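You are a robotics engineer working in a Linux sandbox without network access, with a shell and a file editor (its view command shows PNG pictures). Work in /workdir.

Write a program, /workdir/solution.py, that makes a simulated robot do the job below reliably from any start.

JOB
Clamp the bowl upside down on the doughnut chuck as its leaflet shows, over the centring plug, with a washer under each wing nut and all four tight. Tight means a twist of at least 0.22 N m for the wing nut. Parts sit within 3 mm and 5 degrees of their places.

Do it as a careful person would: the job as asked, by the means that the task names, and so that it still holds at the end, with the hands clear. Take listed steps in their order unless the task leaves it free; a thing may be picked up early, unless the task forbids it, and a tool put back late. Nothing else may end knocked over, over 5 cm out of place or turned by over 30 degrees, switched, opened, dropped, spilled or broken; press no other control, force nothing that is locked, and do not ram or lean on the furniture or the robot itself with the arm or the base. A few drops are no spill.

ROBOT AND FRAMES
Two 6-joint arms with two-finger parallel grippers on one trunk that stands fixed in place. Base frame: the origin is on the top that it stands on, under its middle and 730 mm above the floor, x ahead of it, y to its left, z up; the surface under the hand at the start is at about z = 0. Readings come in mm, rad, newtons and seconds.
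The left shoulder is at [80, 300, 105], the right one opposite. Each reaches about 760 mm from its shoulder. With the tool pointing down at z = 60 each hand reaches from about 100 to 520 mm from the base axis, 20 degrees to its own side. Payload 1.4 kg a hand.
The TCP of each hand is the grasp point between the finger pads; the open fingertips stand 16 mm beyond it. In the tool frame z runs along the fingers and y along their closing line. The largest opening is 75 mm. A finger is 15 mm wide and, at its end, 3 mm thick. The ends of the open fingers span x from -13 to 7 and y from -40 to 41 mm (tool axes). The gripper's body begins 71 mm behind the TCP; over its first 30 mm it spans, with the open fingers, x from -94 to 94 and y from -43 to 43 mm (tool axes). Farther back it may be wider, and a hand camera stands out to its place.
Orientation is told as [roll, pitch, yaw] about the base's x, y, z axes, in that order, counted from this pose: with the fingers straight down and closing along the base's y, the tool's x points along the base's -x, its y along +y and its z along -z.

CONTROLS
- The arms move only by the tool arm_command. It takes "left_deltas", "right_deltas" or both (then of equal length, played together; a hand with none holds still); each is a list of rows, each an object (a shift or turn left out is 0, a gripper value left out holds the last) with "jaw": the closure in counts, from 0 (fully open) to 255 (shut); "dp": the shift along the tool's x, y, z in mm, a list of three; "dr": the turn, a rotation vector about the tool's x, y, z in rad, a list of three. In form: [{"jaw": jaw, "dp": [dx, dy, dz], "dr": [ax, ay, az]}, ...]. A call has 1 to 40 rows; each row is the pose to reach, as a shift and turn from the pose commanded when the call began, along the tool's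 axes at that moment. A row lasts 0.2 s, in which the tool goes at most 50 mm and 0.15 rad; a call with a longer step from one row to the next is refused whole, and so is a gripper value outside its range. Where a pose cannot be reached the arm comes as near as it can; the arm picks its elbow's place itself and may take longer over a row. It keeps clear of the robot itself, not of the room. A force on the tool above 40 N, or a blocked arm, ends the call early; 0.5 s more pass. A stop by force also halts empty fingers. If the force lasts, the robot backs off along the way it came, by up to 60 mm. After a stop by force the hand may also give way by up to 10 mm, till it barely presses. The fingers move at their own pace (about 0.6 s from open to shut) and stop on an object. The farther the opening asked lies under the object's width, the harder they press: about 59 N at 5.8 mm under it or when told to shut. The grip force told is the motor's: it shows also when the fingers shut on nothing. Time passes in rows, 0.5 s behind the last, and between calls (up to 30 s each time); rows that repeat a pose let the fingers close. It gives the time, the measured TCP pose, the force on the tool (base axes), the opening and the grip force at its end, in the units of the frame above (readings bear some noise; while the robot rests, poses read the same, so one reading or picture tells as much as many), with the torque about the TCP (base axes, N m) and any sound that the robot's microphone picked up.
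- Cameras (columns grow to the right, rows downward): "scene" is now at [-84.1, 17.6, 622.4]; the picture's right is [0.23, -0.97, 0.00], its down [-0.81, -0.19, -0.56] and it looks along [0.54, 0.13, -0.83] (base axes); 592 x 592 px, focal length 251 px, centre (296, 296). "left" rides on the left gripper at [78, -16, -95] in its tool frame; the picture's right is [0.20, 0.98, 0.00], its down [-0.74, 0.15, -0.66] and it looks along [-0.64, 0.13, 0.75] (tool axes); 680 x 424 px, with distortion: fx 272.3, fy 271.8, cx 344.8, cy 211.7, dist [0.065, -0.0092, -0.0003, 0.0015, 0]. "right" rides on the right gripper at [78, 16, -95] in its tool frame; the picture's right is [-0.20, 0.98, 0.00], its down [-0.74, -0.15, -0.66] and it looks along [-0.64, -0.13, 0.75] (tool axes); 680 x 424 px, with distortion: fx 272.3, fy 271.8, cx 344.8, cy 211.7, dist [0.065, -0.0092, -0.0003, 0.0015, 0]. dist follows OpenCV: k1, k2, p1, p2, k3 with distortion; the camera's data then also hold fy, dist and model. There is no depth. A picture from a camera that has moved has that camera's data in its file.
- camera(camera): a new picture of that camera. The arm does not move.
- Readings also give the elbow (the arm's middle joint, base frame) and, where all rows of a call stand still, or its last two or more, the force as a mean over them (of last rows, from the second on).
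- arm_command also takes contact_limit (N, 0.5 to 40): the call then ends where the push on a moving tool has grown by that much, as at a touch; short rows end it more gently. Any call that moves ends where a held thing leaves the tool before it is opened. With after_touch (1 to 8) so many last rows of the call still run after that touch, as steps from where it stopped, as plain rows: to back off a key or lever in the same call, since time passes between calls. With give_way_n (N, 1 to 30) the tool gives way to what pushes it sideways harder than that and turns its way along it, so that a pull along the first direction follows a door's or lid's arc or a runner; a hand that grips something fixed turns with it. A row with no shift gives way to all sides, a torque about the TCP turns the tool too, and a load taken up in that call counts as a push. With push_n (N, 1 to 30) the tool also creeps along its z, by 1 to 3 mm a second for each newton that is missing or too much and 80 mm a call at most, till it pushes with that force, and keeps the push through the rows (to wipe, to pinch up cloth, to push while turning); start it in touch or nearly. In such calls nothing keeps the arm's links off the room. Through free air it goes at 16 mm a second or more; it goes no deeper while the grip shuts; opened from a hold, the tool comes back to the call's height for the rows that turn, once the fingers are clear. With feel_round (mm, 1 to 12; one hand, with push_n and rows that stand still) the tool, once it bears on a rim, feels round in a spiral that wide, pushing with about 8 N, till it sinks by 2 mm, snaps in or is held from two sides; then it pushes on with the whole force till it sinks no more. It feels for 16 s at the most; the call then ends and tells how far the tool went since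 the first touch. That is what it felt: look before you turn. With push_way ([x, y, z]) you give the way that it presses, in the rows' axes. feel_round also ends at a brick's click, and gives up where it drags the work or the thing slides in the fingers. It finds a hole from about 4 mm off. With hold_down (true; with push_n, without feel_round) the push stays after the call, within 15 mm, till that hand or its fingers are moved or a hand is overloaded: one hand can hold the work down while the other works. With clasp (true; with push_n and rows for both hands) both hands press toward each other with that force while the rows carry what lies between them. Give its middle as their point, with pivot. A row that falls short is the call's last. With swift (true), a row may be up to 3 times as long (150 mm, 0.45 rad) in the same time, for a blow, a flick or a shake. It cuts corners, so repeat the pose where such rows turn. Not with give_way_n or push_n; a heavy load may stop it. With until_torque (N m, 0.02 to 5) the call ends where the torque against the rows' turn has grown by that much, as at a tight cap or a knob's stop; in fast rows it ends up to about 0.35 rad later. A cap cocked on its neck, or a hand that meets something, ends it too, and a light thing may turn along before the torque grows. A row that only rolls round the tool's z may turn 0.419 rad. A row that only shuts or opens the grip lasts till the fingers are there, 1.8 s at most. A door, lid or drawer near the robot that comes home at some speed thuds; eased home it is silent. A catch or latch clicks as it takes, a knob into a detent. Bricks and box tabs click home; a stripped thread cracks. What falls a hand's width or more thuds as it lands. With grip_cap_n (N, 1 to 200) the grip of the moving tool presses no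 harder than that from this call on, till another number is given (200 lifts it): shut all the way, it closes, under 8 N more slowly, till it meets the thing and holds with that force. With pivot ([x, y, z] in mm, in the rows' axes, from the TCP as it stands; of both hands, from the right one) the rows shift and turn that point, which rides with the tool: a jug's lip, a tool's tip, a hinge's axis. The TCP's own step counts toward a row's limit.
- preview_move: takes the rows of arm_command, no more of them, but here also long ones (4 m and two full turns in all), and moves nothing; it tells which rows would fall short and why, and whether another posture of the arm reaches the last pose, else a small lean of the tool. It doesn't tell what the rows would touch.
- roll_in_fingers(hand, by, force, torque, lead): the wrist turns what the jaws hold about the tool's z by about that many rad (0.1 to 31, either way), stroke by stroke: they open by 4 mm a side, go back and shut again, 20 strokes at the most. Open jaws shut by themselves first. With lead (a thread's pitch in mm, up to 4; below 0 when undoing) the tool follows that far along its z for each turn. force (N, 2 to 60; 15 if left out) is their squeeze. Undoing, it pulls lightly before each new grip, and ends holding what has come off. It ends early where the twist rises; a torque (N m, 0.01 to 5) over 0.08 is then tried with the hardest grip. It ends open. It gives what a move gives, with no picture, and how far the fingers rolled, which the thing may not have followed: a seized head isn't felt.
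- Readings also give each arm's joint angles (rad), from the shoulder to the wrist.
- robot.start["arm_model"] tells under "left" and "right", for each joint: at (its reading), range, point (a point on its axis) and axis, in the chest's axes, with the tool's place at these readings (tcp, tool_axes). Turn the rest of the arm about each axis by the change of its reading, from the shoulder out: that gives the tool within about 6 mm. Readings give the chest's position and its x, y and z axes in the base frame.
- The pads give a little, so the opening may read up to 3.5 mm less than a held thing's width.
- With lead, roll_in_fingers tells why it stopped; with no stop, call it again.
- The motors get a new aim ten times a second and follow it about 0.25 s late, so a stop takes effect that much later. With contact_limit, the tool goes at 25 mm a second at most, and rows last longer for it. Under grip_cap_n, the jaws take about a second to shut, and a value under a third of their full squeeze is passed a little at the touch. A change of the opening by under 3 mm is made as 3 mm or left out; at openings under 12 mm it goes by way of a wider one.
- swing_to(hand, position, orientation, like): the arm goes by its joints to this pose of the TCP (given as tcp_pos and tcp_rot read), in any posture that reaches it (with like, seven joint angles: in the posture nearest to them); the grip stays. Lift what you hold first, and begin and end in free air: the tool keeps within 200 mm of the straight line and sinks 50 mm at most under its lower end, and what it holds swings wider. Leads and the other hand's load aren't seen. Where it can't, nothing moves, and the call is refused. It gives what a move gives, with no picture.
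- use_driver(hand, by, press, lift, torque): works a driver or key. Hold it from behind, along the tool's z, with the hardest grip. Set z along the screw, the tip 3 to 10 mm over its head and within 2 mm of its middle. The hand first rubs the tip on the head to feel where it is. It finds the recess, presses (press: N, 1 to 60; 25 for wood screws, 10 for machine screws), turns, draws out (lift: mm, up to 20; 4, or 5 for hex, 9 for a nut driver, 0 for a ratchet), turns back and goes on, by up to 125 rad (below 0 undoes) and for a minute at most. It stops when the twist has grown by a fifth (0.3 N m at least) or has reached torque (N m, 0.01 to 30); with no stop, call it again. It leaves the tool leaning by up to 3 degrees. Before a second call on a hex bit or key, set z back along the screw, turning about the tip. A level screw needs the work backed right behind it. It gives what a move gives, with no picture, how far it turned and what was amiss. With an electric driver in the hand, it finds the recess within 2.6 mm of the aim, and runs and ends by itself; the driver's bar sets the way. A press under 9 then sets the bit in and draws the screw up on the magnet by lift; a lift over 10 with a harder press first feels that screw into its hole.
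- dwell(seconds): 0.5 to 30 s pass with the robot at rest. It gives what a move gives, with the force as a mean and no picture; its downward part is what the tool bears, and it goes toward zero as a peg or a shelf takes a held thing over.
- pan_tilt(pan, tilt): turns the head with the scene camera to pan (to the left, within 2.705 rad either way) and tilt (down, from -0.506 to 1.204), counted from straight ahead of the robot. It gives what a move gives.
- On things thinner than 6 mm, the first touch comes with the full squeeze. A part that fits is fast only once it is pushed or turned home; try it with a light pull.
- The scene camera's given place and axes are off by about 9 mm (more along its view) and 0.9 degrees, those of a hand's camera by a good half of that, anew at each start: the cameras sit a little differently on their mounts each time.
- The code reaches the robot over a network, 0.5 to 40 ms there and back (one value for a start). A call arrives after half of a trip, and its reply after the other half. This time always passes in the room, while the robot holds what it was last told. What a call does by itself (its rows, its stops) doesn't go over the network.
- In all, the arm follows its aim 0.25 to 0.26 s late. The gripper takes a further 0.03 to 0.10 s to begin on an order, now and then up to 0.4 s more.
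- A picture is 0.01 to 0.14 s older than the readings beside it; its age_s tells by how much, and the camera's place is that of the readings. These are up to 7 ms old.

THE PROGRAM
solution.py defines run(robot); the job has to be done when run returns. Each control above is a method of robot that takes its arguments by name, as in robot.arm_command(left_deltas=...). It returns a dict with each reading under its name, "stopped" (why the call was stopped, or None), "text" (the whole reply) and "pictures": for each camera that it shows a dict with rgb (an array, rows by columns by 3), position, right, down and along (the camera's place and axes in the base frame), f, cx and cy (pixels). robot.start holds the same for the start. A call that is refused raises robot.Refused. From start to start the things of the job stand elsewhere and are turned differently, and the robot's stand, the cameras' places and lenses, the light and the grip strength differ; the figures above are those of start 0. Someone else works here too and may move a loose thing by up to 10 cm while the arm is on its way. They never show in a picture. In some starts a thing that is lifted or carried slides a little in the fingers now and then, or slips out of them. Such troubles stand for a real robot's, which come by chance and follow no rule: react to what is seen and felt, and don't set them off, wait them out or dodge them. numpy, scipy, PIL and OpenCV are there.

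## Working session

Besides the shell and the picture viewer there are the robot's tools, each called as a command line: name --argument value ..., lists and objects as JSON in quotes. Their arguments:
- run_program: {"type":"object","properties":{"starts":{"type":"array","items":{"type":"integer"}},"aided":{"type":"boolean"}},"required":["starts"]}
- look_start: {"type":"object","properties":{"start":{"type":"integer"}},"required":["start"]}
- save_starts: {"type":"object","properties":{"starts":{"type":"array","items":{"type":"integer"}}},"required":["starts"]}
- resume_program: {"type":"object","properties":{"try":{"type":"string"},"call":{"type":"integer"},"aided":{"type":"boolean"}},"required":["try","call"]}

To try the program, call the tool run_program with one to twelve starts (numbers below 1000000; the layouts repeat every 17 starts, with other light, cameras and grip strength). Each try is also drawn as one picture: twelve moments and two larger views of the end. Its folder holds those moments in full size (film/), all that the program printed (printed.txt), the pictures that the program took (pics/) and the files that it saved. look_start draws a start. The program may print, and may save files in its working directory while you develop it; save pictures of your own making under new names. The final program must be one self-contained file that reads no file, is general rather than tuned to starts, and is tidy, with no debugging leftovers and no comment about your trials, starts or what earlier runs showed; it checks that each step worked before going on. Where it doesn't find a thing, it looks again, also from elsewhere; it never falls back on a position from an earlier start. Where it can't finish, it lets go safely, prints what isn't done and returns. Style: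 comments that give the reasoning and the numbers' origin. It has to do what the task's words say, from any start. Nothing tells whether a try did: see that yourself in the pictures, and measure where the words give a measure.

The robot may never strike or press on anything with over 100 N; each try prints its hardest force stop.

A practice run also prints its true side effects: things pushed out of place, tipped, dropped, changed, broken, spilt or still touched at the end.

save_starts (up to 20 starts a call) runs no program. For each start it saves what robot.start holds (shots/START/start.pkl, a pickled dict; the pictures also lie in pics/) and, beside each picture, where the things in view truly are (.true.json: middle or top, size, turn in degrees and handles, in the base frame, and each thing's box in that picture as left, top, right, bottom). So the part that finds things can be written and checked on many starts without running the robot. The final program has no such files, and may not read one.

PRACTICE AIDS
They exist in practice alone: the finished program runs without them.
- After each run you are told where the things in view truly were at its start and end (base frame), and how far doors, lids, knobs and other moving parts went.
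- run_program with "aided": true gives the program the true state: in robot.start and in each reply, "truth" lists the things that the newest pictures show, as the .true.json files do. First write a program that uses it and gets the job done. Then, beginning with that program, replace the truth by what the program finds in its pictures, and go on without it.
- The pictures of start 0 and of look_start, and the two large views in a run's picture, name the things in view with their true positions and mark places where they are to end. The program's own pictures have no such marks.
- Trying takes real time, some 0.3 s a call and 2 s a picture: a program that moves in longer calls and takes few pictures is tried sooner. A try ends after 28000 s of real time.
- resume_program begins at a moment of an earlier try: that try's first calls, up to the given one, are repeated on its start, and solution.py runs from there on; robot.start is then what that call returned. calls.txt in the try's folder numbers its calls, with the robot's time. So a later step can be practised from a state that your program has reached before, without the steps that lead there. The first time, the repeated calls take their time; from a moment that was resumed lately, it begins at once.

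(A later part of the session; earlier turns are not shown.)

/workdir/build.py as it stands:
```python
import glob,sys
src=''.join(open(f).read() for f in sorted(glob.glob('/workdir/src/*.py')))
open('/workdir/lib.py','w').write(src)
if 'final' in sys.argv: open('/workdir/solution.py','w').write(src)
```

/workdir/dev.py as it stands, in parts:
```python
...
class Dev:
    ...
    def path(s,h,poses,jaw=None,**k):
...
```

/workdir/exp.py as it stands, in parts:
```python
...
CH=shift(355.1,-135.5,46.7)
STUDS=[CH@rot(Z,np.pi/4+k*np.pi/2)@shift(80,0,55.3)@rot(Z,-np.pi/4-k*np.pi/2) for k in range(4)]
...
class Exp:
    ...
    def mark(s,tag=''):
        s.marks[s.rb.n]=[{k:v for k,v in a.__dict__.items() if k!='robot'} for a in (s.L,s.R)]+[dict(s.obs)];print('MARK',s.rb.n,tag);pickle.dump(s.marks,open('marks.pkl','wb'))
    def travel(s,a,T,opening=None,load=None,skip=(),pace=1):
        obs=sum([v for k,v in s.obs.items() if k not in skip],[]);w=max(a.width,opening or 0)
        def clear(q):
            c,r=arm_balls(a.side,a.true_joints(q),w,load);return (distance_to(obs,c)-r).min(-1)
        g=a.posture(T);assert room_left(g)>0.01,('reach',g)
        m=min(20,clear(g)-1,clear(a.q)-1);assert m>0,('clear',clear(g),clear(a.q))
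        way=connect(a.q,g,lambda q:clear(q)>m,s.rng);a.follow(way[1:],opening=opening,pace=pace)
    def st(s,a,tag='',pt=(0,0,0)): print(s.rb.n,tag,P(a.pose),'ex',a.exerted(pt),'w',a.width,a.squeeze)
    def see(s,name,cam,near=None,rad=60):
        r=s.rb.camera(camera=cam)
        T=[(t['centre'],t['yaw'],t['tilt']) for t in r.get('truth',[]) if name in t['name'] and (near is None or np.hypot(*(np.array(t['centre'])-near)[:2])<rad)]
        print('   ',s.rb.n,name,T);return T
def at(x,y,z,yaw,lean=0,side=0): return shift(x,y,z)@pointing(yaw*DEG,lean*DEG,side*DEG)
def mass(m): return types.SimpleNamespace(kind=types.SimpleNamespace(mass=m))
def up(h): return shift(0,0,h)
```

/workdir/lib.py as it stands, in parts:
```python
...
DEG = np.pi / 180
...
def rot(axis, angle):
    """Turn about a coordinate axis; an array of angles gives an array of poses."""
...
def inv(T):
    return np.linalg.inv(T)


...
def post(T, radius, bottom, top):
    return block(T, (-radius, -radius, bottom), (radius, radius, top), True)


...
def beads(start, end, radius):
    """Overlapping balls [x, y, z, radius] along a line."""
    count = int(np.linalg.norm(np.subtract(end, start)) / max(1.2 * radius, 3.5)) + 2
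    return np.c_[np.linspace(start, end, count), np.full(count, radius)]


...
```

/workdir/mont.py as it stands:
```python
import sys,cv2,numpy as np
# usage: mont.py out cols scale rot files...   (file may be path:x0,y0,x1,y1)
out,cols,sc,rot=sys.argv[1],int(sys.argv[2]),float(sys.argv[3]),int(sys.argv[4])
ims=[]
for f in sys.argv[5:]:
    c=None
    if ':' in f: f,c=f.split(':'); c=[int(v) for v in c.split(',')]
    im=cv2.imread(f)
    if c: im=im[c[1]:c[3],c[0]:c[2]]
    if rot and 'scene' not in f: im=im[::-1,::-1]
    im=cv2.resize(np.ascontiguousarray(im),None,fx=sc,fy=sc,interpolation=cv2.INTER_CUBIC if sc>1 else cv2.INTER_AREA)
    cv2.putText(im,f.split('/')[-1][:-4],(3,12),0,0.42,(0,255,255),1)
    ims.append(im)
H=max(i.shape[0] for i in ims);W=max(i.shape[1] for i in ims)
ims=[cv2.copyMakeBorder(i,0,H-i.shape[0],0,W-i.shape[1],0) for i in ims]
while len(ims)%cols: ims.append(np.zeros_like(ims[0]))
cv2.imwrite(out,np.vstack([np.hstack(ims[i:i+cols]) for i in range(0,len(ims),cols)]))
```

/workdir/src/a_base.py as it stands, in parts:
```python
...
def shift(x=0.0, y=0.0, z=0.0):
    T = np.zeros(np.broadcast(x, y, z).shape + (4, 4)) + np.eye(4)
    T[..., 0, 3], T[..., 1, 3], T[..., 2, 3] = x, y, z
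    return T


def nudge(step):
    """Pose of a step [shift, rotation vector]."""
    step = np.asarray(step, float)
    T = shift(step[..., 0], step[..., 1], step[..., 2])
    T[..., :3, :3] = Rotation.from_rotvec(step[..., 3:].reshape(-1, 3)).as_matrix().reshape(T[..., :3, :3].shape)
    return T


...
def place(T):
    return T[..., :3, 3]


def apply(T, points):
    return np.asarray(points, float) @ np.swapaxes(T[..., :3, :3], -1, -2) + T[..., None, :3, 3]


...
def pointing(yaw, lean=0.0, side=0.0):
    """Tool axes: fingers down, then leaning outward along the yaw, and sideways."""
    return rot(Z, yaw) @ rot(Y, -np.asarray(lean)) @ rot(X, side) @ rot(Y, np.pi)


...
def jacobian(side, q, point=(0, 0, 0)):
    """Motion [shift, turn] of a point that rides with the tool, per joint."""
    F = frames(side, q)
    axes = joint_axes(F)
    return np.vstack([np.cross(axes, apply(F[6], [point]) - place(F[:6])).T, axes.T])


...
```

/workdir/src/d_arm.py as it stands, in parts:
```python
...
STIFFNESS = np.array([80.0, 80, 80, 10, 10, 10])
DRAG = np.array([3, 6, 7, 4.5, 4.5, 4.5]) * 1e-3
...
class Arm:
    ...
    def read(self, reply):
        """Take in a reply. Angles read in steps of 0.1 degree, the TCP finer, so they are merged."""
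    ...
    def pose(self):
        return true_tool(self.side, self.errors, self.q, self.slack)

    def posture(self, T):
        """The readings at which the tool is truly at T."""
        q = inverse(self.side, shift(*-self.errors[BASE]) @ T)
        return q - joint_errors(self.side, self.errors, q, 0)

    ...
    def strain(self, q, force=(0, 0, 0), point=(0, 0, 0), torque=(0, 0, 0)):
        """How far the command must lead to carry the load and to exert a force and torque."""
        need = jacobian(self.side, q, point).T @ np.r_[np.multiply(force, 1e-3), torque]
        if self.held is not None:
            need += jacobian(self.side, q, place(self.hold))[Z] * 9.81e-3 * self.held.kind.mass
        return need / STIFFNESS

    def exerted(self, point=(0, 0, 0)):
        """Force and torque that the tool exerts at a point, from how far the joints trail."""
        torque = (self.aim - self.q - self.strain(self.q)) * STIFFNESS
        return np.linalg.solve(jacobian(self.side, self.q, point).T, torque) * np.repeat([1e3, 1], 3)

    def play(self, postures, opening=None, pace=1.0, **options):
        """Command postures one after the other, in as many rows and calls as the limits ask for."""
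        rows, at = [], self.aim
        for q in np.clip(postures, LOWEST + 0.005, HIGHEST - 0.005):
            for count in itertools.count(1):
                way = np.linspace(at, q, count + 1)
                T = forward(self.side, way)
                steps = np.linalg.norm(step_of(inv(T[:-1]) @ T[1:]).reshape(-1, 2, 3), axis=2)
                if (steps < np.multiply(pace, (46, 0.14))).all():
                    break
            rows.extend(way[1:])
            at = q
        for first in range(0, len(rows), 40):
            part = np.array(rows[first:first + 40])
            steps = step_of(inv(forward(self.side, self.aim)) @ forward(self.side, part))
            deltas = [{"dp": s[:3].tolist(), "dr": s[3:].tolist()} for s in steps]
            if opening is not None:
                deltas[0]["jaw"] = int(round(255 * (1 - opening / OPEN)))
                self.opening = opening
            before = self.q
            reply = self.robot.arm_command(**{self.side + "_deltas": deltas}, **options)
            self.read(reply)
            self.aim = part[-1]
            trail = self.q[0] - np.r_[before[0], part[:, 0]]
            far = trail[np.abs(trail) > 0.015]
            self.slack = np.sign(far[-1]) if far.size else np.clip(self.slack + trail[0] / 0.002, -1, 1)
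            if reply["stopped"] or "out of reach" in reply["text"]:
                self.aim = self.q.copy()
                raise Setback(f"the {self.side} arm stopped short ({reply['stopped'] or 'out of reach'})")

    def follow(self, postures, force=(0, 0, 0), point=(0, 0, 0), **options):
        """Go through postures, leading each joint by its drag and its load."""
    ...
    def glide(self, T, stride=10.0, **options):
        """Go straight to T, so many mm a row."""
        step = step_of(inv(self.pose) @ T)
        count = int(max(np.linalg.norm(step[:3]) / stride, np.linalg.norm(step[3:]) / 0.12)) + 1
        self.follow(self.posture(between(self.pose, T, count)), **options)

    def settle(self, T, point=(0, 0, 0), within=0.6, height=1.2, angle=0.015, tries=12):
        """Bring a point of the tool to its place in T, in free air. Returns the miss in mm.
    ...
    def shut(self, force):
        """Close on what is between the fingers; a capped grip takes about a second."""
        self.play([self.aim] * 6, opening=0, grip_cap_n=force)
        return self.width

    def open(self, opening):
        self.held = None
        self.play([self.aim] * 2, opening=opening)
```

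run_program --starts '[3]' --aided true

```text
start 3: the program ran to its end; ended at 57 s after 52 calls; force stops 0; side effects: bowl nut is still touched; picture: runs/009_start3/film.png
truly, at the start (base frame, mm): centring plug middle [198.0, -36.0, 13.0], turned -139.0 degrees; turned bowl middle [306.0, -425.0, 28.0], turned -10.0 degrees; plywood clamp ring middle [603.0, 261.0, 17.0], turned -151.0 degrees; steel washer middle [314.0, 321.0, 19.0], turned -95.0 degrees; steel washer middle [310.0, 265.0, 19.0], turned -95.0 degrees; steel washer middle [305.0, 210.0, 19.0], turned -95.0 degrees; steel washer middle [300.0, 154.0, 19.0], turned -95.0 degrees; wing nut middle [217.0, 177.0, 6.0], turned 155.0 degrees; wing nut middle [503.0, 81.0, 6.0], turned -175.0 degrees; wing nut middle [356.0, 335.0, 14.0], turned 65.0 degrees; wing nut middle [394.0, 245.0, 10.0], turned -97.0 degrees; long peg board middle [331.0, 235.0, 11.0], turned -95.0 degrees; chuck leaflet middle [608.0, -266.0, 133.0], turned -91.0 degrees; ring rest middle [584.0, 328.0, 8.0], turned -121.0 degrees; turned spindle middle [413.0, -700.0, 21.0], turned -90.0 degrees; acorn finial middle [267.0, -686.0, 13.0], turned -90.0 degrees
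truly, at the end (base frame, mm): centring plug middle [198.0, -36.0, 13.0], turned -139.0 degrees; turned bowl middle [306.0, -425.0, 28.0], turned -10.0 degrees; plywood clamp ring middle [603.0, 261.0, 17.0], turned -151.0 degrees; steel washer middle [314.0, 321.0, 19.0], turned -95.0 degrees; steel washer middle [310.0, 265.0, 19.0], turned -95.0 degrees; steel washer middle [305.0, 210.0, 19.0], turned -95.0 degrees; steel washer middle [300.0, 154.0, 19.0], turned -95.0 degrees; wing nut middle [217.0, 177.0, 6.0], turned 155.0 degrees; wing nut middle [503.0, 81.0, 6.0], turned -175.0 degrees; wing nut middle [356.0, 335.0, 14.0], turned 65.0 degrees; wing nut middle [298.0, -78.0, 114.0], turned 43.0 degrees; long peg board middle [331.0, 235.0, 11.0], turned -95.0 degrees; ring rest middle [584.0, 328.0, 8.0], turned -121.0 degrees; chuck leaflet middle [608.0, -266.0, 133.0], turned -91.0 degrees
0.28191645441594154
0.17649645894189278
37.8
    19 nut [([310.0, 28.0, 10.0], -110.0, 0)]
0.35333056589502815
0.5195430946427314
37.8
40  [310.11  28.46  26.06] [  0.28  -0.19 -20.1 ] ex [-4.   -4.16  0.16  1.01 -0.97 -0.26] w 37.8 17.3
    42 nut [([310.0, 29.0, 36.0], -110.0, 1)]
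42  [310.39  28.35  51.61] [ -0.35   0.06 -20.09] ex [-1.06 -1.13  2.16  0.21 -0.28 -0.03] w 37.8 16.9
0.4054192143278393
0.2071513676330712
    52 nut [([298.0, -78.0, 114.0], 43.0, 1)]
52  [298.37 -79.07 129.28] [ -0.06  -0.17 133.08] ex [-0.4  -0.26 -1.55  0.01 -0.18 -0.02] w 37.8 17.0
[298.53 -78.93 102.  ]
MARK 52 above stud
```

```bash
cd /workdir && python3 - <<'E'
s=open('/workdir/src/d_arm.py').read()
a=s.index('    def exerted(');b=s.index('    def play(')
s=s[:a]+'''    def exerted(self, point=(0, 0, 0)):
        """Force at a point of the tool, and torque about the upright, that explain the joints' lag."""
        lag = self.aim - self.q - self.strain(self.q)
        J = jacobian(self.side, self.q, point)[[0, 1, 2, 5]].T * [1e-3, 1e-3, 1e-3, 1]
        return np.linalg.lstsq(J / (STIFFNESS * DRAG)[:, None], lag / DRAG, rcond=None)[0]

'''+s[b:]
open('/workdir/src/d_arm.py','w').write(s)
E
python3 build.py
cat > solution.py <<'E'
import sys; sys.path.insert(0,'/workdir')
from exp import *
def run(robot):
    d=Exp(robot,('009_start3',52)); L,R=d.L,d.R; z=9+16.3; S=STUDS[1]; pt=(0,0,z)
    T=S@at(0,0,z,133)
    for f in (1,3,5):
        R.follow(R.posture(T),force=(0,0,-f),point=pt); d.st(R,f,pt)
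    d.see('nut','right',place(S))
    for k in range(1,7):
        h=R.pose[2,3]-102; R.glide(S@at(0,0,h,133-30*k),force=(0,0,-4),point=pt); d.st(R,k,pt)
        if k%2==0: d.see('nut','right',place(S))
    d.mark()
E
```

```text
(no output)
```

resume_program --try "009_start3" --call 52 --aided true

```text
start 3: the program ran to its end; ended at 69 s after 13 calls; force stops 0; side effects: bowl nut is still touched; picture: runs/010_start3/film.png
truly, at the start (base frame, mm): centring plug middle [198.0, -36.0, 13.0], turned -139.0 degrees; turned bowl middle [306.0, -425.0, 28.0], turned -10.0 degrees; plywood clamp ring middle [603.0, 261.0, 17.0], turned -151.0 degrees; steel washer middle [314.0, 321.0, 19.0], turned -95.0 degrees; steel washer middle [310.0, 265.0, 19.0], turned -95.0 degrees; steel washer middle [305.0, 210.0, 19.0], turned -95.0 degrees; steel washer middle [300.0, 154.0, 19.0], turned -95.0 degrees; wing nut middle [217.0, 177.0, 6.0], turned 155.0 degrees; wing nut middle [503.0, 81.0, 6.0], turned -175.0 degrees; wing nut middle [356.0, 335.0, 14.0], turned 65.0 degrees; wing nut middle [394.0, 245.0, 10.0], turned -97.0 degrees; long peg board middle [331.0, 235.0, 11.0], turned -95.0 degrees; chuck leaflet middle [608.0, -266.0, 133.0], turned -91.0 degrees; ring rest middle [584.0, 328.0, 8.0], turned -121.0 degrees; turned spindle middle [413.0, -700.0, 21.0], turned -90.0 degrees; acorn finial middle [267.0, -686.0, 13.0], turned -90.0 degrees
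truly, at the end (base frame, mm): centring plug middle [198.0, -36.0, 13.0], turned -139.0 degrees; turned bowl middle [306.0, -425.0, 28.0], turned -10.0 degrees; plywood clamp ring middle [603.0, 261.0, 17.0], turned -151.0 degrees; steel washer middle [314.0, 321.0, 19.0], turned -95.0 degrees; steel washer middle [310.0, 265.0, 19.0], turned -95.0 degrees; steel washer middle [305.0, 210.0, 19.0], turned -95.0 degrees; steel washer middle [300.0, 154.0, 19.0], turned -95.0 degrees; wing nut middle [217.0, 177.0, 6.0], turned 155.0 degrees; wing nut middle [503.0, 81.0, 6.0], turned -175.0 degrees; wing nut middle [356.0, 335.0, 14.0], turned 65.0 degrees; wing nut middle [298.0, -78.0, 111.0], turned -135.0 degrees; long peg board middle [331.0, 235.0, 11.0], turned -95.0 degrees; ring rest middle [584.0, 328.0, 8.0], turned -121.0 degrees; chuck leaflet middle [608.0, -266.0, 133.0], turned -91.0 degrees
53 1 [298.68 -79.11 127.28] [ -0.18  -0.17 133.04] ex [ 0.24 -0.19 -1.62 -0.04] w 37.8 17.0
54 3 [298.59 -78.81 127.28] [ -0.2   -0.19 133.02] ex [-0.09 -0.25 -2.59 -0.03] w 37.8 16.5
55 5 [298.15 -78.49 127.06] [ -0.08  -0.11 133.09] ex [ 0.09 -0.39 -5.24 -0.02] w 37.8 16.6
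    56 nut [([298.0, -78.0, 112.0], 43.0, 0)]
57 1 [298.53 -78.33 126.48] [ -0.32   0.22 103.76] ex [-0.3  -0.32 -4.7  -0.12] w 37.8 17.0
58 2 [299.22 -78.55 126.3 ] [-0.56  0.01 73.54] ex [-0.51 -0.14 -4.69 -0.09] w 37.8 16.7
    59 nut [([298.0, -78.0, 112.0], -16.0, 0)]
60 3 [299.59 -78.52 126.1 ] [-0.42 -0.35 43.59] ex [-0.41  0.07 -4.01 -0.11] w 37.8 16.6
61 4 [299.83 -79.06 125.85] [-0.09 -0.63 13.48] ex [-0.33  0.11 -3.62 -0.12] w 37.8 17.1
    62 nut [([298.0, -78.0, 111.0], -76.0, 0)]
63 5 [299.79 -79.46 125.5 ] [ -0.37  -0.78 -16.45] ex [-0.13  0.48 -2.92 -0.1 ] w 37.8 16.9
64 6 [299.82 -79.89 125.04] [  0.19  -0.61 -46.38] ex [-0.28  0.41 -3.43 -0.15] w 37.8 16.6
    65 nut [([298.0, -78.0, 111.0], -135.0, 0)]
MARK 65
```

```bash
cd /workdir && cat > solution.py <<'E'
import sys; sys.path.insert(0,'/workdir')
from exp import *
def run(robot):
    d=Exp(robot,('010_start3',65)); L,R=d.L,d.R; z=9+16.3; S=STUDS[1]; pt=(0,0,z)
    T=R.pose; R.follow(R.q,force=(0,0,6),point=pt); d.st(R,'pull',pt); d.see('nut','right',place(S))
    R.follow(R.q)
    h=23
    for k in range(3):
        R.open(52); R.glide(S@at(0,0,h,43)); R.glide(S@at(0,0,h,135)); R.shut(20); d.st(R,'shut',pt); d.see('nut','right',place(S))
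        R.glide(S@at(0,0,h,43),force=(0,0,-2),point=pt);R.glide(S@at(0,0,h,-46),force=(0,0,-2),point=pt); d.st(R,k,pt); h-=0.6
    d.see('nut','right',place(S)); d.mark()
    r=d.rb.roll_in_fingers(hand='right',by=6.28,force=15,lead=1.25); R.read(r); d.st(R); d.see('nut','right',place(S))
    r=d.rb.roll_in_fingers(hand='right',by=12.56,force=15,lead=1.25,torque=0.3); R.read(r); d.st(R); d.see('nut','right',place(S))
E
```

```text
(no output)
```

resume_program --try "010_start3" --call 65 --aided true

```text
start 3: the program ran to its end; ended at 220 s after 29 calls; force stops 0; side effects: bowl nut is still touched; picture: runs/011_start3/film.png
truly, at the start (base frame, mm): centring plug middle [198.0, -36.0, 13.0], turned -139.0 degrees; turned bowl middle [306.0, -425.0, 28.0], turned -10.0 degrees; plywood clamp ring middle [603.0, 261.0, 17.0], turned -151.0 degrees; steel washer middle [314.0, 321.0, 19.0], turned -95.0 degrees; steel washer middle [310.0, 265.0, 19.0], turned -95.0 degrees; steel washer middle [305.0, 210.0, 19.0], turned -95.0 degrees; steel washer middle [300.0, 154.0, 19.0], turned -95.0 degrees; wing nut middle [217.0, 177.0, 6.0], turned 155.0 degrees; wing nut middle [503.0, 81.0, 6.0], turned -175.0 degrees; wing nut middle [356.0, 335.0, 14.0], turned 65.0 degrees; wing nut middle [394.0, 245.0, 10.0], turned -97.0 degrees; long peg board middle [331.0, 235.0, 11.0], turned -95.0 degrees; chuck leaflet middle [608.0, -266.0, 133.0], turned -91.0 degrees; ring rest middle [584.0, 328.0, 8.0], turned -121.0 degrees; turned spindle middle [413.0, -700.0, 21.0], turned -90.0 degrees; acorn finial middle [267.0, -686.0, 13.0], turned -90.0 degrees
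truly, at the end (base frame, mm): centring plug middle [198.0, -36.0, 13.0], turned -139.0 degrees; turned bowl middle [306.0, -425.0, 28.0], turned -10.0 degrees; plywood clamp ring middle [603.0, 261.0, 17.0], turned -151.0 degrees; steel washer middle [314.0, 321.0, 19.0], turned -95.0 degrees; steel washer middle [310.0, 265.0, 19.0], turned -95.0 degrees; steel washer middle [305.0, 210.0, 19.0], turned -95.0 degrees; steel washer middle [300.0, 154.0, 19.0], turned -95.0 degrees; wing nut middle [217.0, 177.0, 6.0], turned 155.0 degrees; wing nut middle [503.0, 81.0, 6.0], turned -175.0 degrees; wing nut middle [356.0, 335.0, 14.0], turned 65.0 degrees; wing nut middle [298.0, -78.0, 110.0], turned 101.0 degrees; long peg board middle [331.0, 235.0, 11.0], turned -95.0 degrees; ring rest middle [584.0, 328.0, 8.0], turned -121.0 degrees; chuck leaflet middle [608.0, -266.0, 133.0], turned -91.0 degrees
66 pull [299.14 -79.61 125.84] [  0.29  -0.36 -46.27] ex [ 0.09 -0.09  5.45 -0.02] w 37.8 17.0
    67 nut [([298.0, -78.0, 111.0], -135.0, 0)]
72 shut [299.57 -79.81 123.09] [ -0.11   0.14 135.06] ex [-0.47  0.21  1.35  0.02] w 37.8 16.8
    73 nut [([298.0, -78.0, 111.0], -135.0, 0)]
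75 0 [298.68 -78.83 121.6 ] [ -0.31  -0.34 -45.47] ex [ 0.09 -0.15  0.26 -0.11] w 37.8 17.2
79 shut [299.69 -79.98 122.24] [  0.3    0.13 135.13] ex [-0.34  0.5   1.76 -0.01] w 37.8 17.1
    80 nut [([298.0, -78.0, 111.0], 45.0, 0)]
82 1 [298.8  -79.07 120.8 ] [ -0.25   0.05 -45.26] ex [ 0.08 -0.29 -0.37 -0.18] w 37.8 16.9
86 shut [299.59 -79.7  122.07] [  0.09   0.04 135.02] ex [-0.3   0.33  1.47  0.01] w 37.8 17.7
    87 nut [([298.0, -78.0, 110.0], -134.0, 0)]
89 2 [298.75 -79.11 120.89] [ -0.3   -0.68 -45.4 ] ex [ 0.01  0.06  0.33 -0.11] w 37.8 16.9
    90 nut [([298.0, -78.0, 109.0], 46.0, 0)]
MARK 90 
  > 91 ['fingers rolled: 0.0', 'strokes: 0', 'stopped: the grip shut on nothing']
91  [300.28 -87.19 109.89] [ -1.03  -2.83 -78.23] ex [-0.6  -0.68  9.75  5.39] w 12.1 14.8
    92 nut [([298.0, -78.0, 109.0], 86.0, 0)]
  > 93 ['fingers rolled: 0.0', 'strokes: 0', 'stopped: the grip shut on nothing']
93  [301.27 -93.88  91.23] [ -1.49  -3.35 -78.86] ex [-2.61 -2.02 16.83  5.29] w 0.9 57.9
    94 nut [([298.0, -78.0, 110.0], 101.0, 0)]
```

```bash
cd /workdir
cat > solution.py <<'E'
import sys; sys.path.insert(0,'/workdir')
from exp import *
def run(robot):
    d=Exp(robot); L,R=d.L,d.R
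    # plug
    z=8+16.3+3; T=at(198,-36,z,60); d.travel(R,up(40)@T,50); R.settle(up(25)@T); R.glide(T,5); print(R.shut(30)); R.held=mass(0.06); R.hold=shift(0,0,20)
    R.glide(up(40)@T); d.see('plug','right'); d.st(R); del d.obs['plug']
    T=CH@at(0,0,z,30); d.travel(R,up(75)@T,load=np.vstack([beads((40*np.cos(a),40*np.sin(a),z-14),(0,0,z-14),14) for a in np.arange(8)*np.pi/4])); R.glide(up(16)@T); R.settle(up(14)@T,(0,0,z)); d.see('plug','right')
    for h in (10,7,4,0,0): R.glide(up(h)@T,3,force=(0,0,-2)); d.st(R,h)
    d.see('plug','right'); R.open(50); R.glide(up(60)@T); d.see('plug','right'); d.mark('plug')
    # bowl
    z=43+16.3+2; T=at(306,-425,z,-25,12); d.travel(R,up(40)@T,66); R.settle(up(25)@T); R.glide(T,5); print(R.shut(40)); R.held=mass(0.1); R.hold=shift(0,0,30)
    R.glide(up(40)@T); d.see('bowl','right'); d.st(R); del d.obs['bowl']
    T=CH@at(0,0,z,30,12); B=apply(inv(T)@CH,np.vstack([beads((47*np.cos(a),47*np.sin(a),14),(0,0,30),14)[:,:3] for a in np.arange(12)*np.pi/6]))
    d.travel(R,up(72)@T,load=np.c_[B,np.full(len(B),14)]); R.glide(up(16)@T); R.settle(up(14)@T,(0,0,z)); d.see('bowl','right')
    for h in (8,4,0,0): R.glide(up(h)@T,3,force=(0,0,-2)); d.st(R,h)
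    d.see('bowl','right'); R.open(66); R.glide(up(40)@T); d.see('bowl','right'); d.obs['bowl']=[post(CH,62,0,56)]; d.travel(R,at(300,-330,150,0,15)); d.mark('bowl')
    # washer: peg -> table -> again
    T=at(300,154,16.3+16.5,-30); d.travel(L,up(30)@T,40); L.settle(up(12)@T); L.glide(T,3); L.settle(T); print(L.shut(15)); L.glide(up(30)@T); d.see('washer','left',[300,154,0],30); d.st(L)
    T=at(310,30,16.3+1,-30); d.travel(L,up(30)@T); L.glide(T,4); L.open(40); L.glide(up(30)@T); w=d.see('washer','left',[310,30,0],30)[0]; d.mark('washer down')
    for i in range(3):
        T=at(*w[0][:2],16.3,-30); L.settle(up(6)@T); L.glide(T,2,force=(0,0,-3)); d.st(L,'touch'); print(L.shut(15)); d.st(L); L.glide(up(30)@T); d.see('washer','left',[310,30,0],30)
        L.glide(up(2)@T,4); L.open(40); L.glide(up(30)@T); w=d.see('washer','left',[310,30,0],30)[0]
E
```

```text
(no output)
```

run_program --starts '[3]' --aided true

```text
start 3: the program crashed; ended at 12 s after 9 calls; force stops 0; side effects: bowl plug is still touched; picture: runs/012_start3/film.png
truly, at the start (base frame, mm): centring plug middle [198.0, -36.0, 13.0], turned -139.0 degrees; turned bowl middle [306.0, -425.0, 28.0], turned -10.0 degrees; plywood clamp ring middle [603.0, 261.0, 17.0], turned -151.0 degrees; steel washer middle [314.0, 321.0, 19.0], turned -95.0 degrees; steel washer middle [310.0, 265.0, 19.0], turned -95.0 degrees; steel washer middle [305.0, 210.0, 19.0], turned -95.0 degrees; steel washer middle [300.0, 154.0, 19.0], turned -95.0 degrees; wing nut middle [217.0, 177.0, 6.0], turned 155.0 degrees; wing nut middle [503.0, 81.0, 6.0], turned -175.0 degrees; wing nut middle [356.0, 335.0, 14.0], turned 65.0 degrees; wing nut middle [394.0, 245.0, 10.0], turned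 -97.0 degrees; long peg board middle [331.0, 235.0, 11.0], turned -95.0 degrees; chuck leaflet middle [608.0, -266.0, 133.0], turned -91.0 degrees; ring rest middle [584.0, 328.0, 8.0], turned -121.0 degrees; turned spindle middle [413.0, -700.0, 21.0], turned -90.0 degrees; acorn finial middle [267.0, -686.0, 13.0], turned -90.0 degrees
truly, at the end (base frame, mm): centring plug middle [198.0, -34.0, 52.0], turned -139.0 degrees; plywood clamp ring middle [603.0, 261.0, 17.0], turned -151.0 degrees; steel washer middle [314.0, 321.0, 19.0], turned -95.0 degrees; steel washer middle [310.0, 265.0, 19.0], turned -95.0 degrees; steel washer middle [305.0, 210.0, 19.0], turned -95.0 degrees; steel washer middle [300.0, 154.0, 19.0], turned -95.0 degrees; wing nut middle [217.0, 177.0, 6.0], turned 155.0 degrees; wing nut middle [503.0, 81.0, 6.0], turned -175.0 degrees; wing nut middle [356.0, 335.0, 14.0], turned 65.0 degrees; wing nut middle [394.0, 245.0, 10.0], turned -97.0 degrees; long peg board middle [331.0, 235.0, 11.0], turned -95.0 degrees; ring rest middle [584.0, 328.0, 8.0], turned -121.0 degrees
31.2
    9 plug [([198.0, -34.0, 52.0], -139.0, 0)]
9  [197.71 -36.04  65.3 ] [-0.08  0.64 60.19] ex [ 0.32  0.64  3.29 -0.01] w 31.2 26.9
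Traceback (most recent call last):
  File "solution.py", line 8, in run
    T=CH@at(0,0,z,30); d.travel(R,up(75)@T,load=np.vstack([beads((40*np.cos(a),40*np.sin(a),z-14),(0,0,z-14),14) for a in np.arange(8)*np.pi/4])); R.glide(up(16)@T); R.settle(up(14)@T,(0,0,z)); d.see('plug','right')
                       ~~~~~~~~^^^^^^^^^^^^^^^^^^^^^^^^^^^^^^^^^^^^^^^^^^^^^^^^^^^^^^^^^^^^^^^^^^^^^^^^^^^^^^^^^^^^^^^^^^^^^^^^^^^^^^^^^^^^^^^^^^
  File "/workdir/exp.py", line 38, in travel
    g=a.posture(T);assert room_left(g)>0.01,('reach',g)
                          ^^^^^^^^^^^^^^^^^
AssertionError: ('reach', array([0.5 , 0.46, 1.15, 1.55, 0.01, 0.06]))
```

```bash
cd /workdir && sed -i 's/T=at(198,-36,z,60)/T=at(198,-36,z,60,12)/; s/T=CH@at(0,0,z,30); d.travel/T=CH@at(0,0,z,30,12); d.travel/; s/z,-25,12)/z,-25,20)/; s/T=CH@at(0,0,z,30,12); B=/T=CH@at(0,0,z,30,20); B=/; s/load=np.vstack(\[beads((40\*np.cos(a),40\*np.sin(a),z-14),(0,0,z-14),14) for a in np.arange(8)\*np.pi\/4\])/load=np.c_[apply(inv(T)@CH,[(46*np.cos(a),46*np.sin(a),6) for a in np.arange(24)*np.pi\/12]),np.full(24,8)]/' solution.py && sed -n 8p solution.py
```

```text
    T=CH@at(0,0,z,30,12); d.travel(R,up(75)@T,load=np.c_[apply(inv(T)@CH,[(46*np.cos(a),46*np.sin(a),6) for a in np.arange(24)*np.pi/12]),np.full(24,8)]); R.glide(up(16)@T); R.settle(up(14)@T,(0,0,z)); d.see('plug','right')
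```

run_program --starts '[3]' --aided true

```text
start 3: the program ran to its end; ended at 107 s after 98 calls; force stops 0; side effects: none; picture: runs/013_start3/film.png
truly, at the start (base frame, mm): centring plug middle [198.0, -36.0, 13.0], turned -139.0 degrees; turned bowl middle [306.0, -425.0, 28.0], turned -10.0 degrees; plywood clamp ring middle [603.0, 261.0, 17.0], turned -151.0 degrees; steel washer middle [314.0, 321.0, 19.0], turned -95.0 degrees; steel washer middle [310.0, 265.0, 19.0], turned -95.0 degrees; steel washer middle [305.0, 210.0, 19.0], turned -95.0 degrees; steel washer middle [300.0, 154.0, 19.0], turned -95.0 degrees; wing nut middle [217.0, 177.0, 6.0], turned 155.0 degrees; wing nut middle [503.0, 81.0, 6.0], turned -175.0 degrees; wing nut middle [356.0, 335.0, 14.0], turned 65.0 degrees; wing nut middle [394.0, 245.0, 10.0], turned -97.0 degrees; long peg board middle [331.0, 235.0, 11.0], turned -95.0 degrees; chuck leaflet middle [608.0, -266.0, 133.0], turned -91.0 degrees; ring rest middle [584.0, 328.0, 8.0], turned -121.0 degrees; turned spindle middle [413.0, -700.0, 21.0], turned -90.0 degrees; acorn finial middle [267.0, -686.0, 13.0], turned -90.0 degrees
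truly, at the end (base frame, mm): turned bowl middle [354.0, -135.0, 76.0], turned 45.0 degrees; plywood clamp ring middle [603.0, 261.0, 17.0], turned -151.0 degrees; steel washer middle [309.0, 265.0, 19.0], turned -95.0 degrees; steel washer middle [305.0, 210.0, 19.0], turned -95.0 degrees; steel washer middle [311.0, 32.0, 1.0], turned -92.0 degrees; wing nut middle [217.0, 177.0, 6.0], turned 155.0 degrees; wing nut middle [503.0, 81.0, 6.0], turned -175.0 degrees; wing nut middle [394.0, 245.0, 10.0], turned -97.0 degrees; long peg board middle [331.0, 236.0, 11.0], turned -95.0 degrees; chuck leaflet middle [608.0, -266.0, 133.0], turned -91.0 degrees; ring rest middle [584.0, 328.0, 8.0], turned -121.0 degrees; turned spindle middle [413.0, -700.0, 21.0], turned -90.0 degrees
.0, 52.0], -139.0, 0)]
8  [198.32 -36.42  65.71] [ -0.07 -11.78  60.23] ex [-0.21 -0.2   3.03 -0.05] w 31.0 27.2
    13 plug [([354.0, -134.0, 75.0], -169.0, 0)]
14 10 [ 352.65 -136.56   83.04] [ -0.02 -11.48  30.06] ex [ 0.36  0.15 -2.83  0.03] w 31.0 26.4
15 7 [ 352.82 -136.53   82.93] [ -0.01 -11.47  30.08] ex [ 0.75  0.4  -4.03 -0.01] w 31.0 27.0
16 4 [ 352.62 -136.7    82.85] [  0.01 -11.66  30.03] ex [ 0.99  0.59 -5.99 -0.  ] w 31.0 26.9
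17 0 [ 352.69 -136.7    82.65] [ -0.03 -11.66  30.04] ex [ 1.51  0.87 -8.06  0.  ] w 31.0 26.9
18 0 [ 352.54 -136.37   82.67] [ -0.03 -11.76  30.07] ex [ 1.49  0.78 -8.07  0.  ] w 31.0 26.8
    19 plug [([352.0, -136.0, 71.0], -169.0, 0)]
    22 plug [([355.0, -135.0, 61.0], -171.0, 0)]
MARK 22 plug
47.5
    33 bowl [([306.0, -426.0, 66.0], -10.0, 0)]
33  [ 306.17 -425.75   99.42] [  0.08 -20.05 -24.86] ex [-0.94  0.39  3.24 -0.08] w 47.5 38.6
    40 bowl [([356.0, -134.0, 88.0], 45.0, 1)]
41 8 [ 352.66 -137.4   112.83] [  0.14 -19.07  30.05] ex [ 0.35  0.04 -1.11 -0.06] w 47.5 38.4
42 4 [ 353.01 -137.29  110.13] [  0.09 -19.11  29.99] ex [ 0.55  0.23 -1.78 -0.04] w 47.5 38.3
43 0 [ 352.82 -137.07  109.95] [  0.14 -19.18  30.08] ex [ 1.25  0.59 -3.55 -0.05] w 47.5 38.5
44 0 [ 352.7  -137.17  109.95] [  0.13 -19.42  30.08] ex [ 1.12  0.5  -3.84 -0.05] w 47.5 38.0
    45 bowl [([354.0, -135.0, 77.0], 45.0, 0)]
    48 bowl [([354.0, -135.0, 76.0], 45.0, 0)]
MARK 49 bowl
22.9
    58 washer [([300.0, 154.0, 48.0], -95.0, 0)]
58  [298.88 154.82  61.17] [  0.23   0.35 -30.44] ex [ 0.23 -0.4   3.12  0.05] w 22.9 15.9
    63 washer [([313.0, 31.0, 1.0], -94.0, 0)]
MARK 63 washer down
67 touch [312.16  31.57  15.12] [  0.14  -0.2  -30.15] ex [-0.53  0.07 -3.16  0.  ] w 39.8 0.0
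22.7
68  [312.65  30.56  14.89] [ -0.08   0.05 -30.29] ex [-0.21  0.04 -3.05  0.03] w 22.7 15.3
    70 washer [([312.0, 32.0, 29.0], -94.0, 1)]
    74 washer [([313.0, 31.0, 1.0], -94.0, 0)]
78 touch [314.02  30.3   15.01] [  0.03  -0.21 -29.99] ex [-0.21  0.04 -3.55 -0.  ] w 39.6 0.0
22.7
79  [313.41  29.2   14.79] [ -0.37  -0.18 -29.91] ex [-0.04  0.32 -3.52 -0.01] w 22.7 15.4
    81 washer [([310.0, 32.0, 29.0], -93.0, 1)]
    85 washer [([312.0, 31.0, 1.0], -93.0, 0)]
91 touch [313.14  29.95  14.72] [ -0.14  -0.48 -30.08] ex [-0.35  0.34 -3.36  0.03] w 39.6 0.1
22.7
92  [313.02  28.76  14.82] [ -0.49  -0.62 -29.98] ex [-0.28  0.62 -3.45  0.02] w 22.7 15.4
    94 washer [([310.0, 33.0, 30.0], -92.0, 1)]
    98 washer [([311.0, 32.0, 1.0], -92.0, 0)]
```

```bash
cd /workdir
cat > solution.py <<'E'
import sys; sys.path.insert(0,'/workdir')
from exp import *
def run(robot):
    d=Exp(robot,('013_start3',63)); L,R=d.L,d.R
    O=nudge([603,261,17,0.12,-0.02,0]); G=shift(0,70,6-7)@pointing(0,30*DEG)@shift(0,0,0)@shift(-5,0,-16.3)
    T=O@G; d.travel(L,up(45)@T,70); L.settle(up(20)@T); L.glide(T,4); d.see('ring','left'); print(L.shut(50)); L.held=mass(0.17); L.hold=inv(G)
    L.glide(up(50)@T); d.see('ring','left'); d.st(L,'',place(L.hold)); del d.obs['ring']
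    L.glide(up(45)@T); d.st(L,'',place(L.hold))
    B=apply(inv(G),[(r*np.cos(a),r*np.sin(a),0) for a in np.arange(36)*np.pi/18 for r in (52,70,88)]); load=np.c_[B,np.full(len(B),8)]
    O=shift(355,-135,103+6)@rot(Z,-29*DEG); T=O@G
    d.travel(L,up(30)@T,load=load,pace=0.6); print(L.settle(up(10)@T,place(L.hold),angle=0.008)); d.see('ring','left'); d.st(L,'',place(L.hold)); d.mark('ring above')
E
```

```text
(no output)
```

resume_program --try "013_start3" --call 63 --aided true

```text
start 3: the program ran to its end; ended at 98 s after 26 calls; force stops 0; side effects: bowl ring is still touched; picture: runs/014_start3/film.png
truly, at the start (base frame, mm): centring plug middle [198.0, -36.0, 13.0], turned -139.0 degrees; turned bowl middle [306.0, -425.0, 28.0], turned -10.0 degrees; plywood clamp ring middle [603.0, 261.0, 17.0], turned -151.0 degrees; steel washer middle [314.0, 321.0, 19.0], turned -95.0 degrees; steel washer middle [310.0, 265.0, 19.0], turned -95.0 degrees; steel washer middle [305.0, 210.0, 19.0], turned -95.0 degrees; steel washer middle [300.0, 154.0, 19.0], turned -95.0 degrees; wing nut middle [217.0, 177.0, 6.0], turned 155.0 degrees; wing nut middle [503.0, 81.0, 6.0], turned -175.0 degrees; wing nut middle [356.0, 335.0, 14.0], turned 65.0 degrees; wing nut middle [394.0, 245.0, 10.0], turned -97.0 degrees; long peg board middle [331.0, 235.0, 11.0], turned -95.0 degrees; chuck leaflet middle [608.0, -266.0, 133.0], turned -91.0 degrees; ring rest middle [584.0, 328.0, 8.0], turned -121.0 degrees; turned spindle middle [413.0, -700.0, 21.0], turned -90.0 degrees; acorn finial middle [267.0, -686.0, 13.0], turned -90.0 degrees
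truly, at the end (base frame, mm): turned bowl middle [354.0, -135.0, 76.0], turned 45.0 degrees; plywood clamp ring middle [356.0, -135.0, 113.0], turned -180.0 degrees; steel washer middle [305.0, 210.0, 19.0], turned -95.0 degrees; steel washer middle [313.0, 31.0, 1.0], turned -94.0 degrees; wing nut middle [217.0, 177.0, 6.0], turned 155.0 degrees; wing nut middle [503.0, 81.0, 6.0], turned -175.0 degrees; chuck leaflet middle [608.0, -266.0, 133.0], turned -91.0 degrees; long peg board middle [331.0, 236.0, 11.0], turned -95.0 degrees; turned spindle middle [413.0, -700.0, 21.0], turned -90.0 degrees
    71 ring [([355.0, -135.0, 61.0], -171.0, 0), ([603.0, 261.0, 17.0], -151.0, 7), ([584.0, 328.0, 8.0], -121.0, 0)]
49.7
    74 ring [([355.0, -135.0, 61.0], -171.0, 0), ([601.0, 265.0, 57.0], -150.0, 7), ([584.0, 331.0, 8.0], -121.0, 0)]
74  [597.1  330.18  82.35] [  7.62 -30.22  -3.8 ] ex [-0.89  0.24  0.68  0.07] w 49.7 45.3
75  [598.19 330.77  83.16] [  7.95 -30.51  -3.89] ex [0.09 0.16 0.53 0.02] w 49.7 45.9
0.7689779086091114
    89 ring [([355.0, -135.0, 61.0], -171.0, 0), ([356.0, -135.0, 113.0], -180.0, 1)]
89  [384.91 -71.6  133.03] [  0.05 -29.6  -28.94] ex [-0.18  1.02  2.42 -0.  ] w 49.9 45.7
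MARK 89 ring above
```

```bash
cd /workdir && cat > solution.py <<'E'
import sys; sys.path.insert(0,'/workdir')
from exp import *
def run(robot):
    d=Exp(robot,('014_start3',89)); L,R=d.L,d.R; G=inv(L.hold); pt=place(L.hold)
    T=shift(354,-135,103+6)@rot(Z,-29*DEG)@G
    print(L.settle(up(5)@T,pt,angle=0.008)); d.see('clamp','left')
    for h in (2,-1,-4,-7,-10): L.glide(up(h)@T,3); d.st(L,h,pt); 
    d.see('clamp','left'); d.mark()
    L.open(56); d.see('clamp','left'); L.glide(up(40)@T); d.see('clamp','left'); d.obs['ring']=[post(CH,95,0,52)]; d.travel(L,at(300,280,130,0,10)); d.mark('ring on')
    for yaw,p in ((30,(250,-190)),(100,(330,-230)),(-50,(280,-60))):
        d.travel(R,at(*p,140,yaw,0)); d.see('clamp','right')
E
```

```text
(no output)
```

resume_program --try "014_start3" --call 89 --aided true

```text
start 3: the program ran to its end; ended at 120 s after 23 calls; force stops 0; side effects: none; picture: runs/015_start3/film.png
truly, at the start (base frame, mm): centring plug middle [198.0, -36.0, 13.0], turned -139.0 degrees; turned bowl middle [306.0, -425.0, 28.0], turned -10.0 degrees; plywood clamp ring middle [603.0, 261.0, 17.0], turned -151.0 degrees; steel washer middle [314.0, 321.0, 19.0], turned -95.0 degrees; steel washer middle [310.0, 265.0, 19.0], turned -95.0 degrees; steel washer middle [305.0, 210.0, 19.0], turned -95.0 degrees; steel washer middle [300.0, 154.0, 19.0], turned -95.0 degrees; wing nut middle [217.0, 177.0, 6.0], turned 155.0 degrees; wing nut middle [503.0, 81.0, 6.0], turned -175.0 degrees; wing nut middle [356.0, 335.0, 14.0], turned 65.0 degrees; wing nut middle [394.0, 245.0, 10.0], turned -97.0 degrees; long peg board middle [331.0, 235.0, 11.0], turned -95.0 degrees; chuck leaflet middle [608.0,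 -266.0, 133.0], turned -91.0 degrees; ring rest middle [584.0, 328.0, 8.0], turned -121.0 degrees; turned spindle middle [413.0, -700.0, 21.0], turned -90.0 degrees; acorn finial middle [267.0, -686.0, 13.0], turned -90.0 degrees
truly, at the end (base frame, mm): turned bowl middle [354.0, -136.0, 76.0], turned 45.0 degrees; plywood clamp ring middle [355.0, -134.0, 86.0], turned 180.0 degrees; steel washer middle [314.0, 321.0, 19.0], turned -95.0 degrees; steel washer middle [309.0, 265.0, 19.0], turned -95.0 degrees; steel washer middle [305.0, 210.0, 19.0], turned -95.0 degrees; steel washer middle [313.0, 31.0, 1.0], turned -94.0 degrees; wing nut middle [217.0, 177.0, 6.0], turned 155.0 degrees; wing nut middle [503.0, 81.0, 6.0], turned -175.0 degrees; wing nut middle [356.0, 335.0, 14.0], turned 65.0 degrees; wing nut middle [394.0, 245.0, 10.0], turned -97.0 degrees; long peg board middle [331.0, 236.0, 11.0], turned -95.0 degrees; ring rest middle [584.0, 331.0, 8.0], turned -121.0 degrees; chuck leaflet middle [608.0, -266.0, 133.0], turned -91.0 degrees
0.33631208739353685
    95 clamp [([356.0, -135.0, 109.0], 180.0, 0)]
96 2 [385.07 -71.64 126.71] [ -0.17 -29.82 -29.  ] ex [ 0.37 -0.43 -0.52  0.05] w 49.9 45.4
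97 -1 [384.96 -71.42 124.51] [ -0.07 -29.72 -29.01] ex [ 0.6  -0.49 -0.31 -0.02] w 49.9 45.8
98 -4 [384.84 -71.29 121.2 ] [  0.   -29.62 -29.  ] ex [ 0.62 -0.44 -0.03 -0.04] w 49.9 45.7
99 -7 [384.73 -71.28 117.5 ] [  0.02 -29.51 -29.01] ex [ 0.62 -0.32  0.23 -0.04] w 49.9 45.7
100 -10 [384.51 -71.15 111.32] [  0.15 -29.49 -29.03] ex [ 0.27  0.42  1.   -0.01] w 49.9 45.7
    101 clamp [([355.0, -134.0, 91.0], -180.0, 1)]
MARK 101 
    103 clamp [([355.0, -134.0, 86.0], 180.0, 2)]
    105 clamp [([355.0, -134.0, 86.0], 180.0, 2)]
MARK 106 ring on
    108 clamp [([355.0, -134.0, 86.0], 180.0, 2)]
    110 clamp [([355.0, -134.0, 86.0], 180.0, 2)]
    112 clamp [([355.0, -134.0, 86.0], 180.0, 2)]
```

```bash
cd /workdir && ls runs/015_start3/pics/*.png && python3 mont.py view/m.png 2 1.0 1 $(ls runs/015_start3/pics/*.png | tail -7 | sed -n '1p;4,7p') $(ls runs/011_start3/pics/*.png | tail -3 | head -1)
```

```text
runs/015_start3/pics/108_left.png
runs/015_start3/pics/115_left.png
runs/015_start3/pics/122_left.png
runs/015_start3/pics/124_left.png
runs/015_start3/pics/126_left.png
runs/015_start3/pics/130_right.png
runs/015_start3/pics/132_right.png
runs/015_start3/pics/135_right.png
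```

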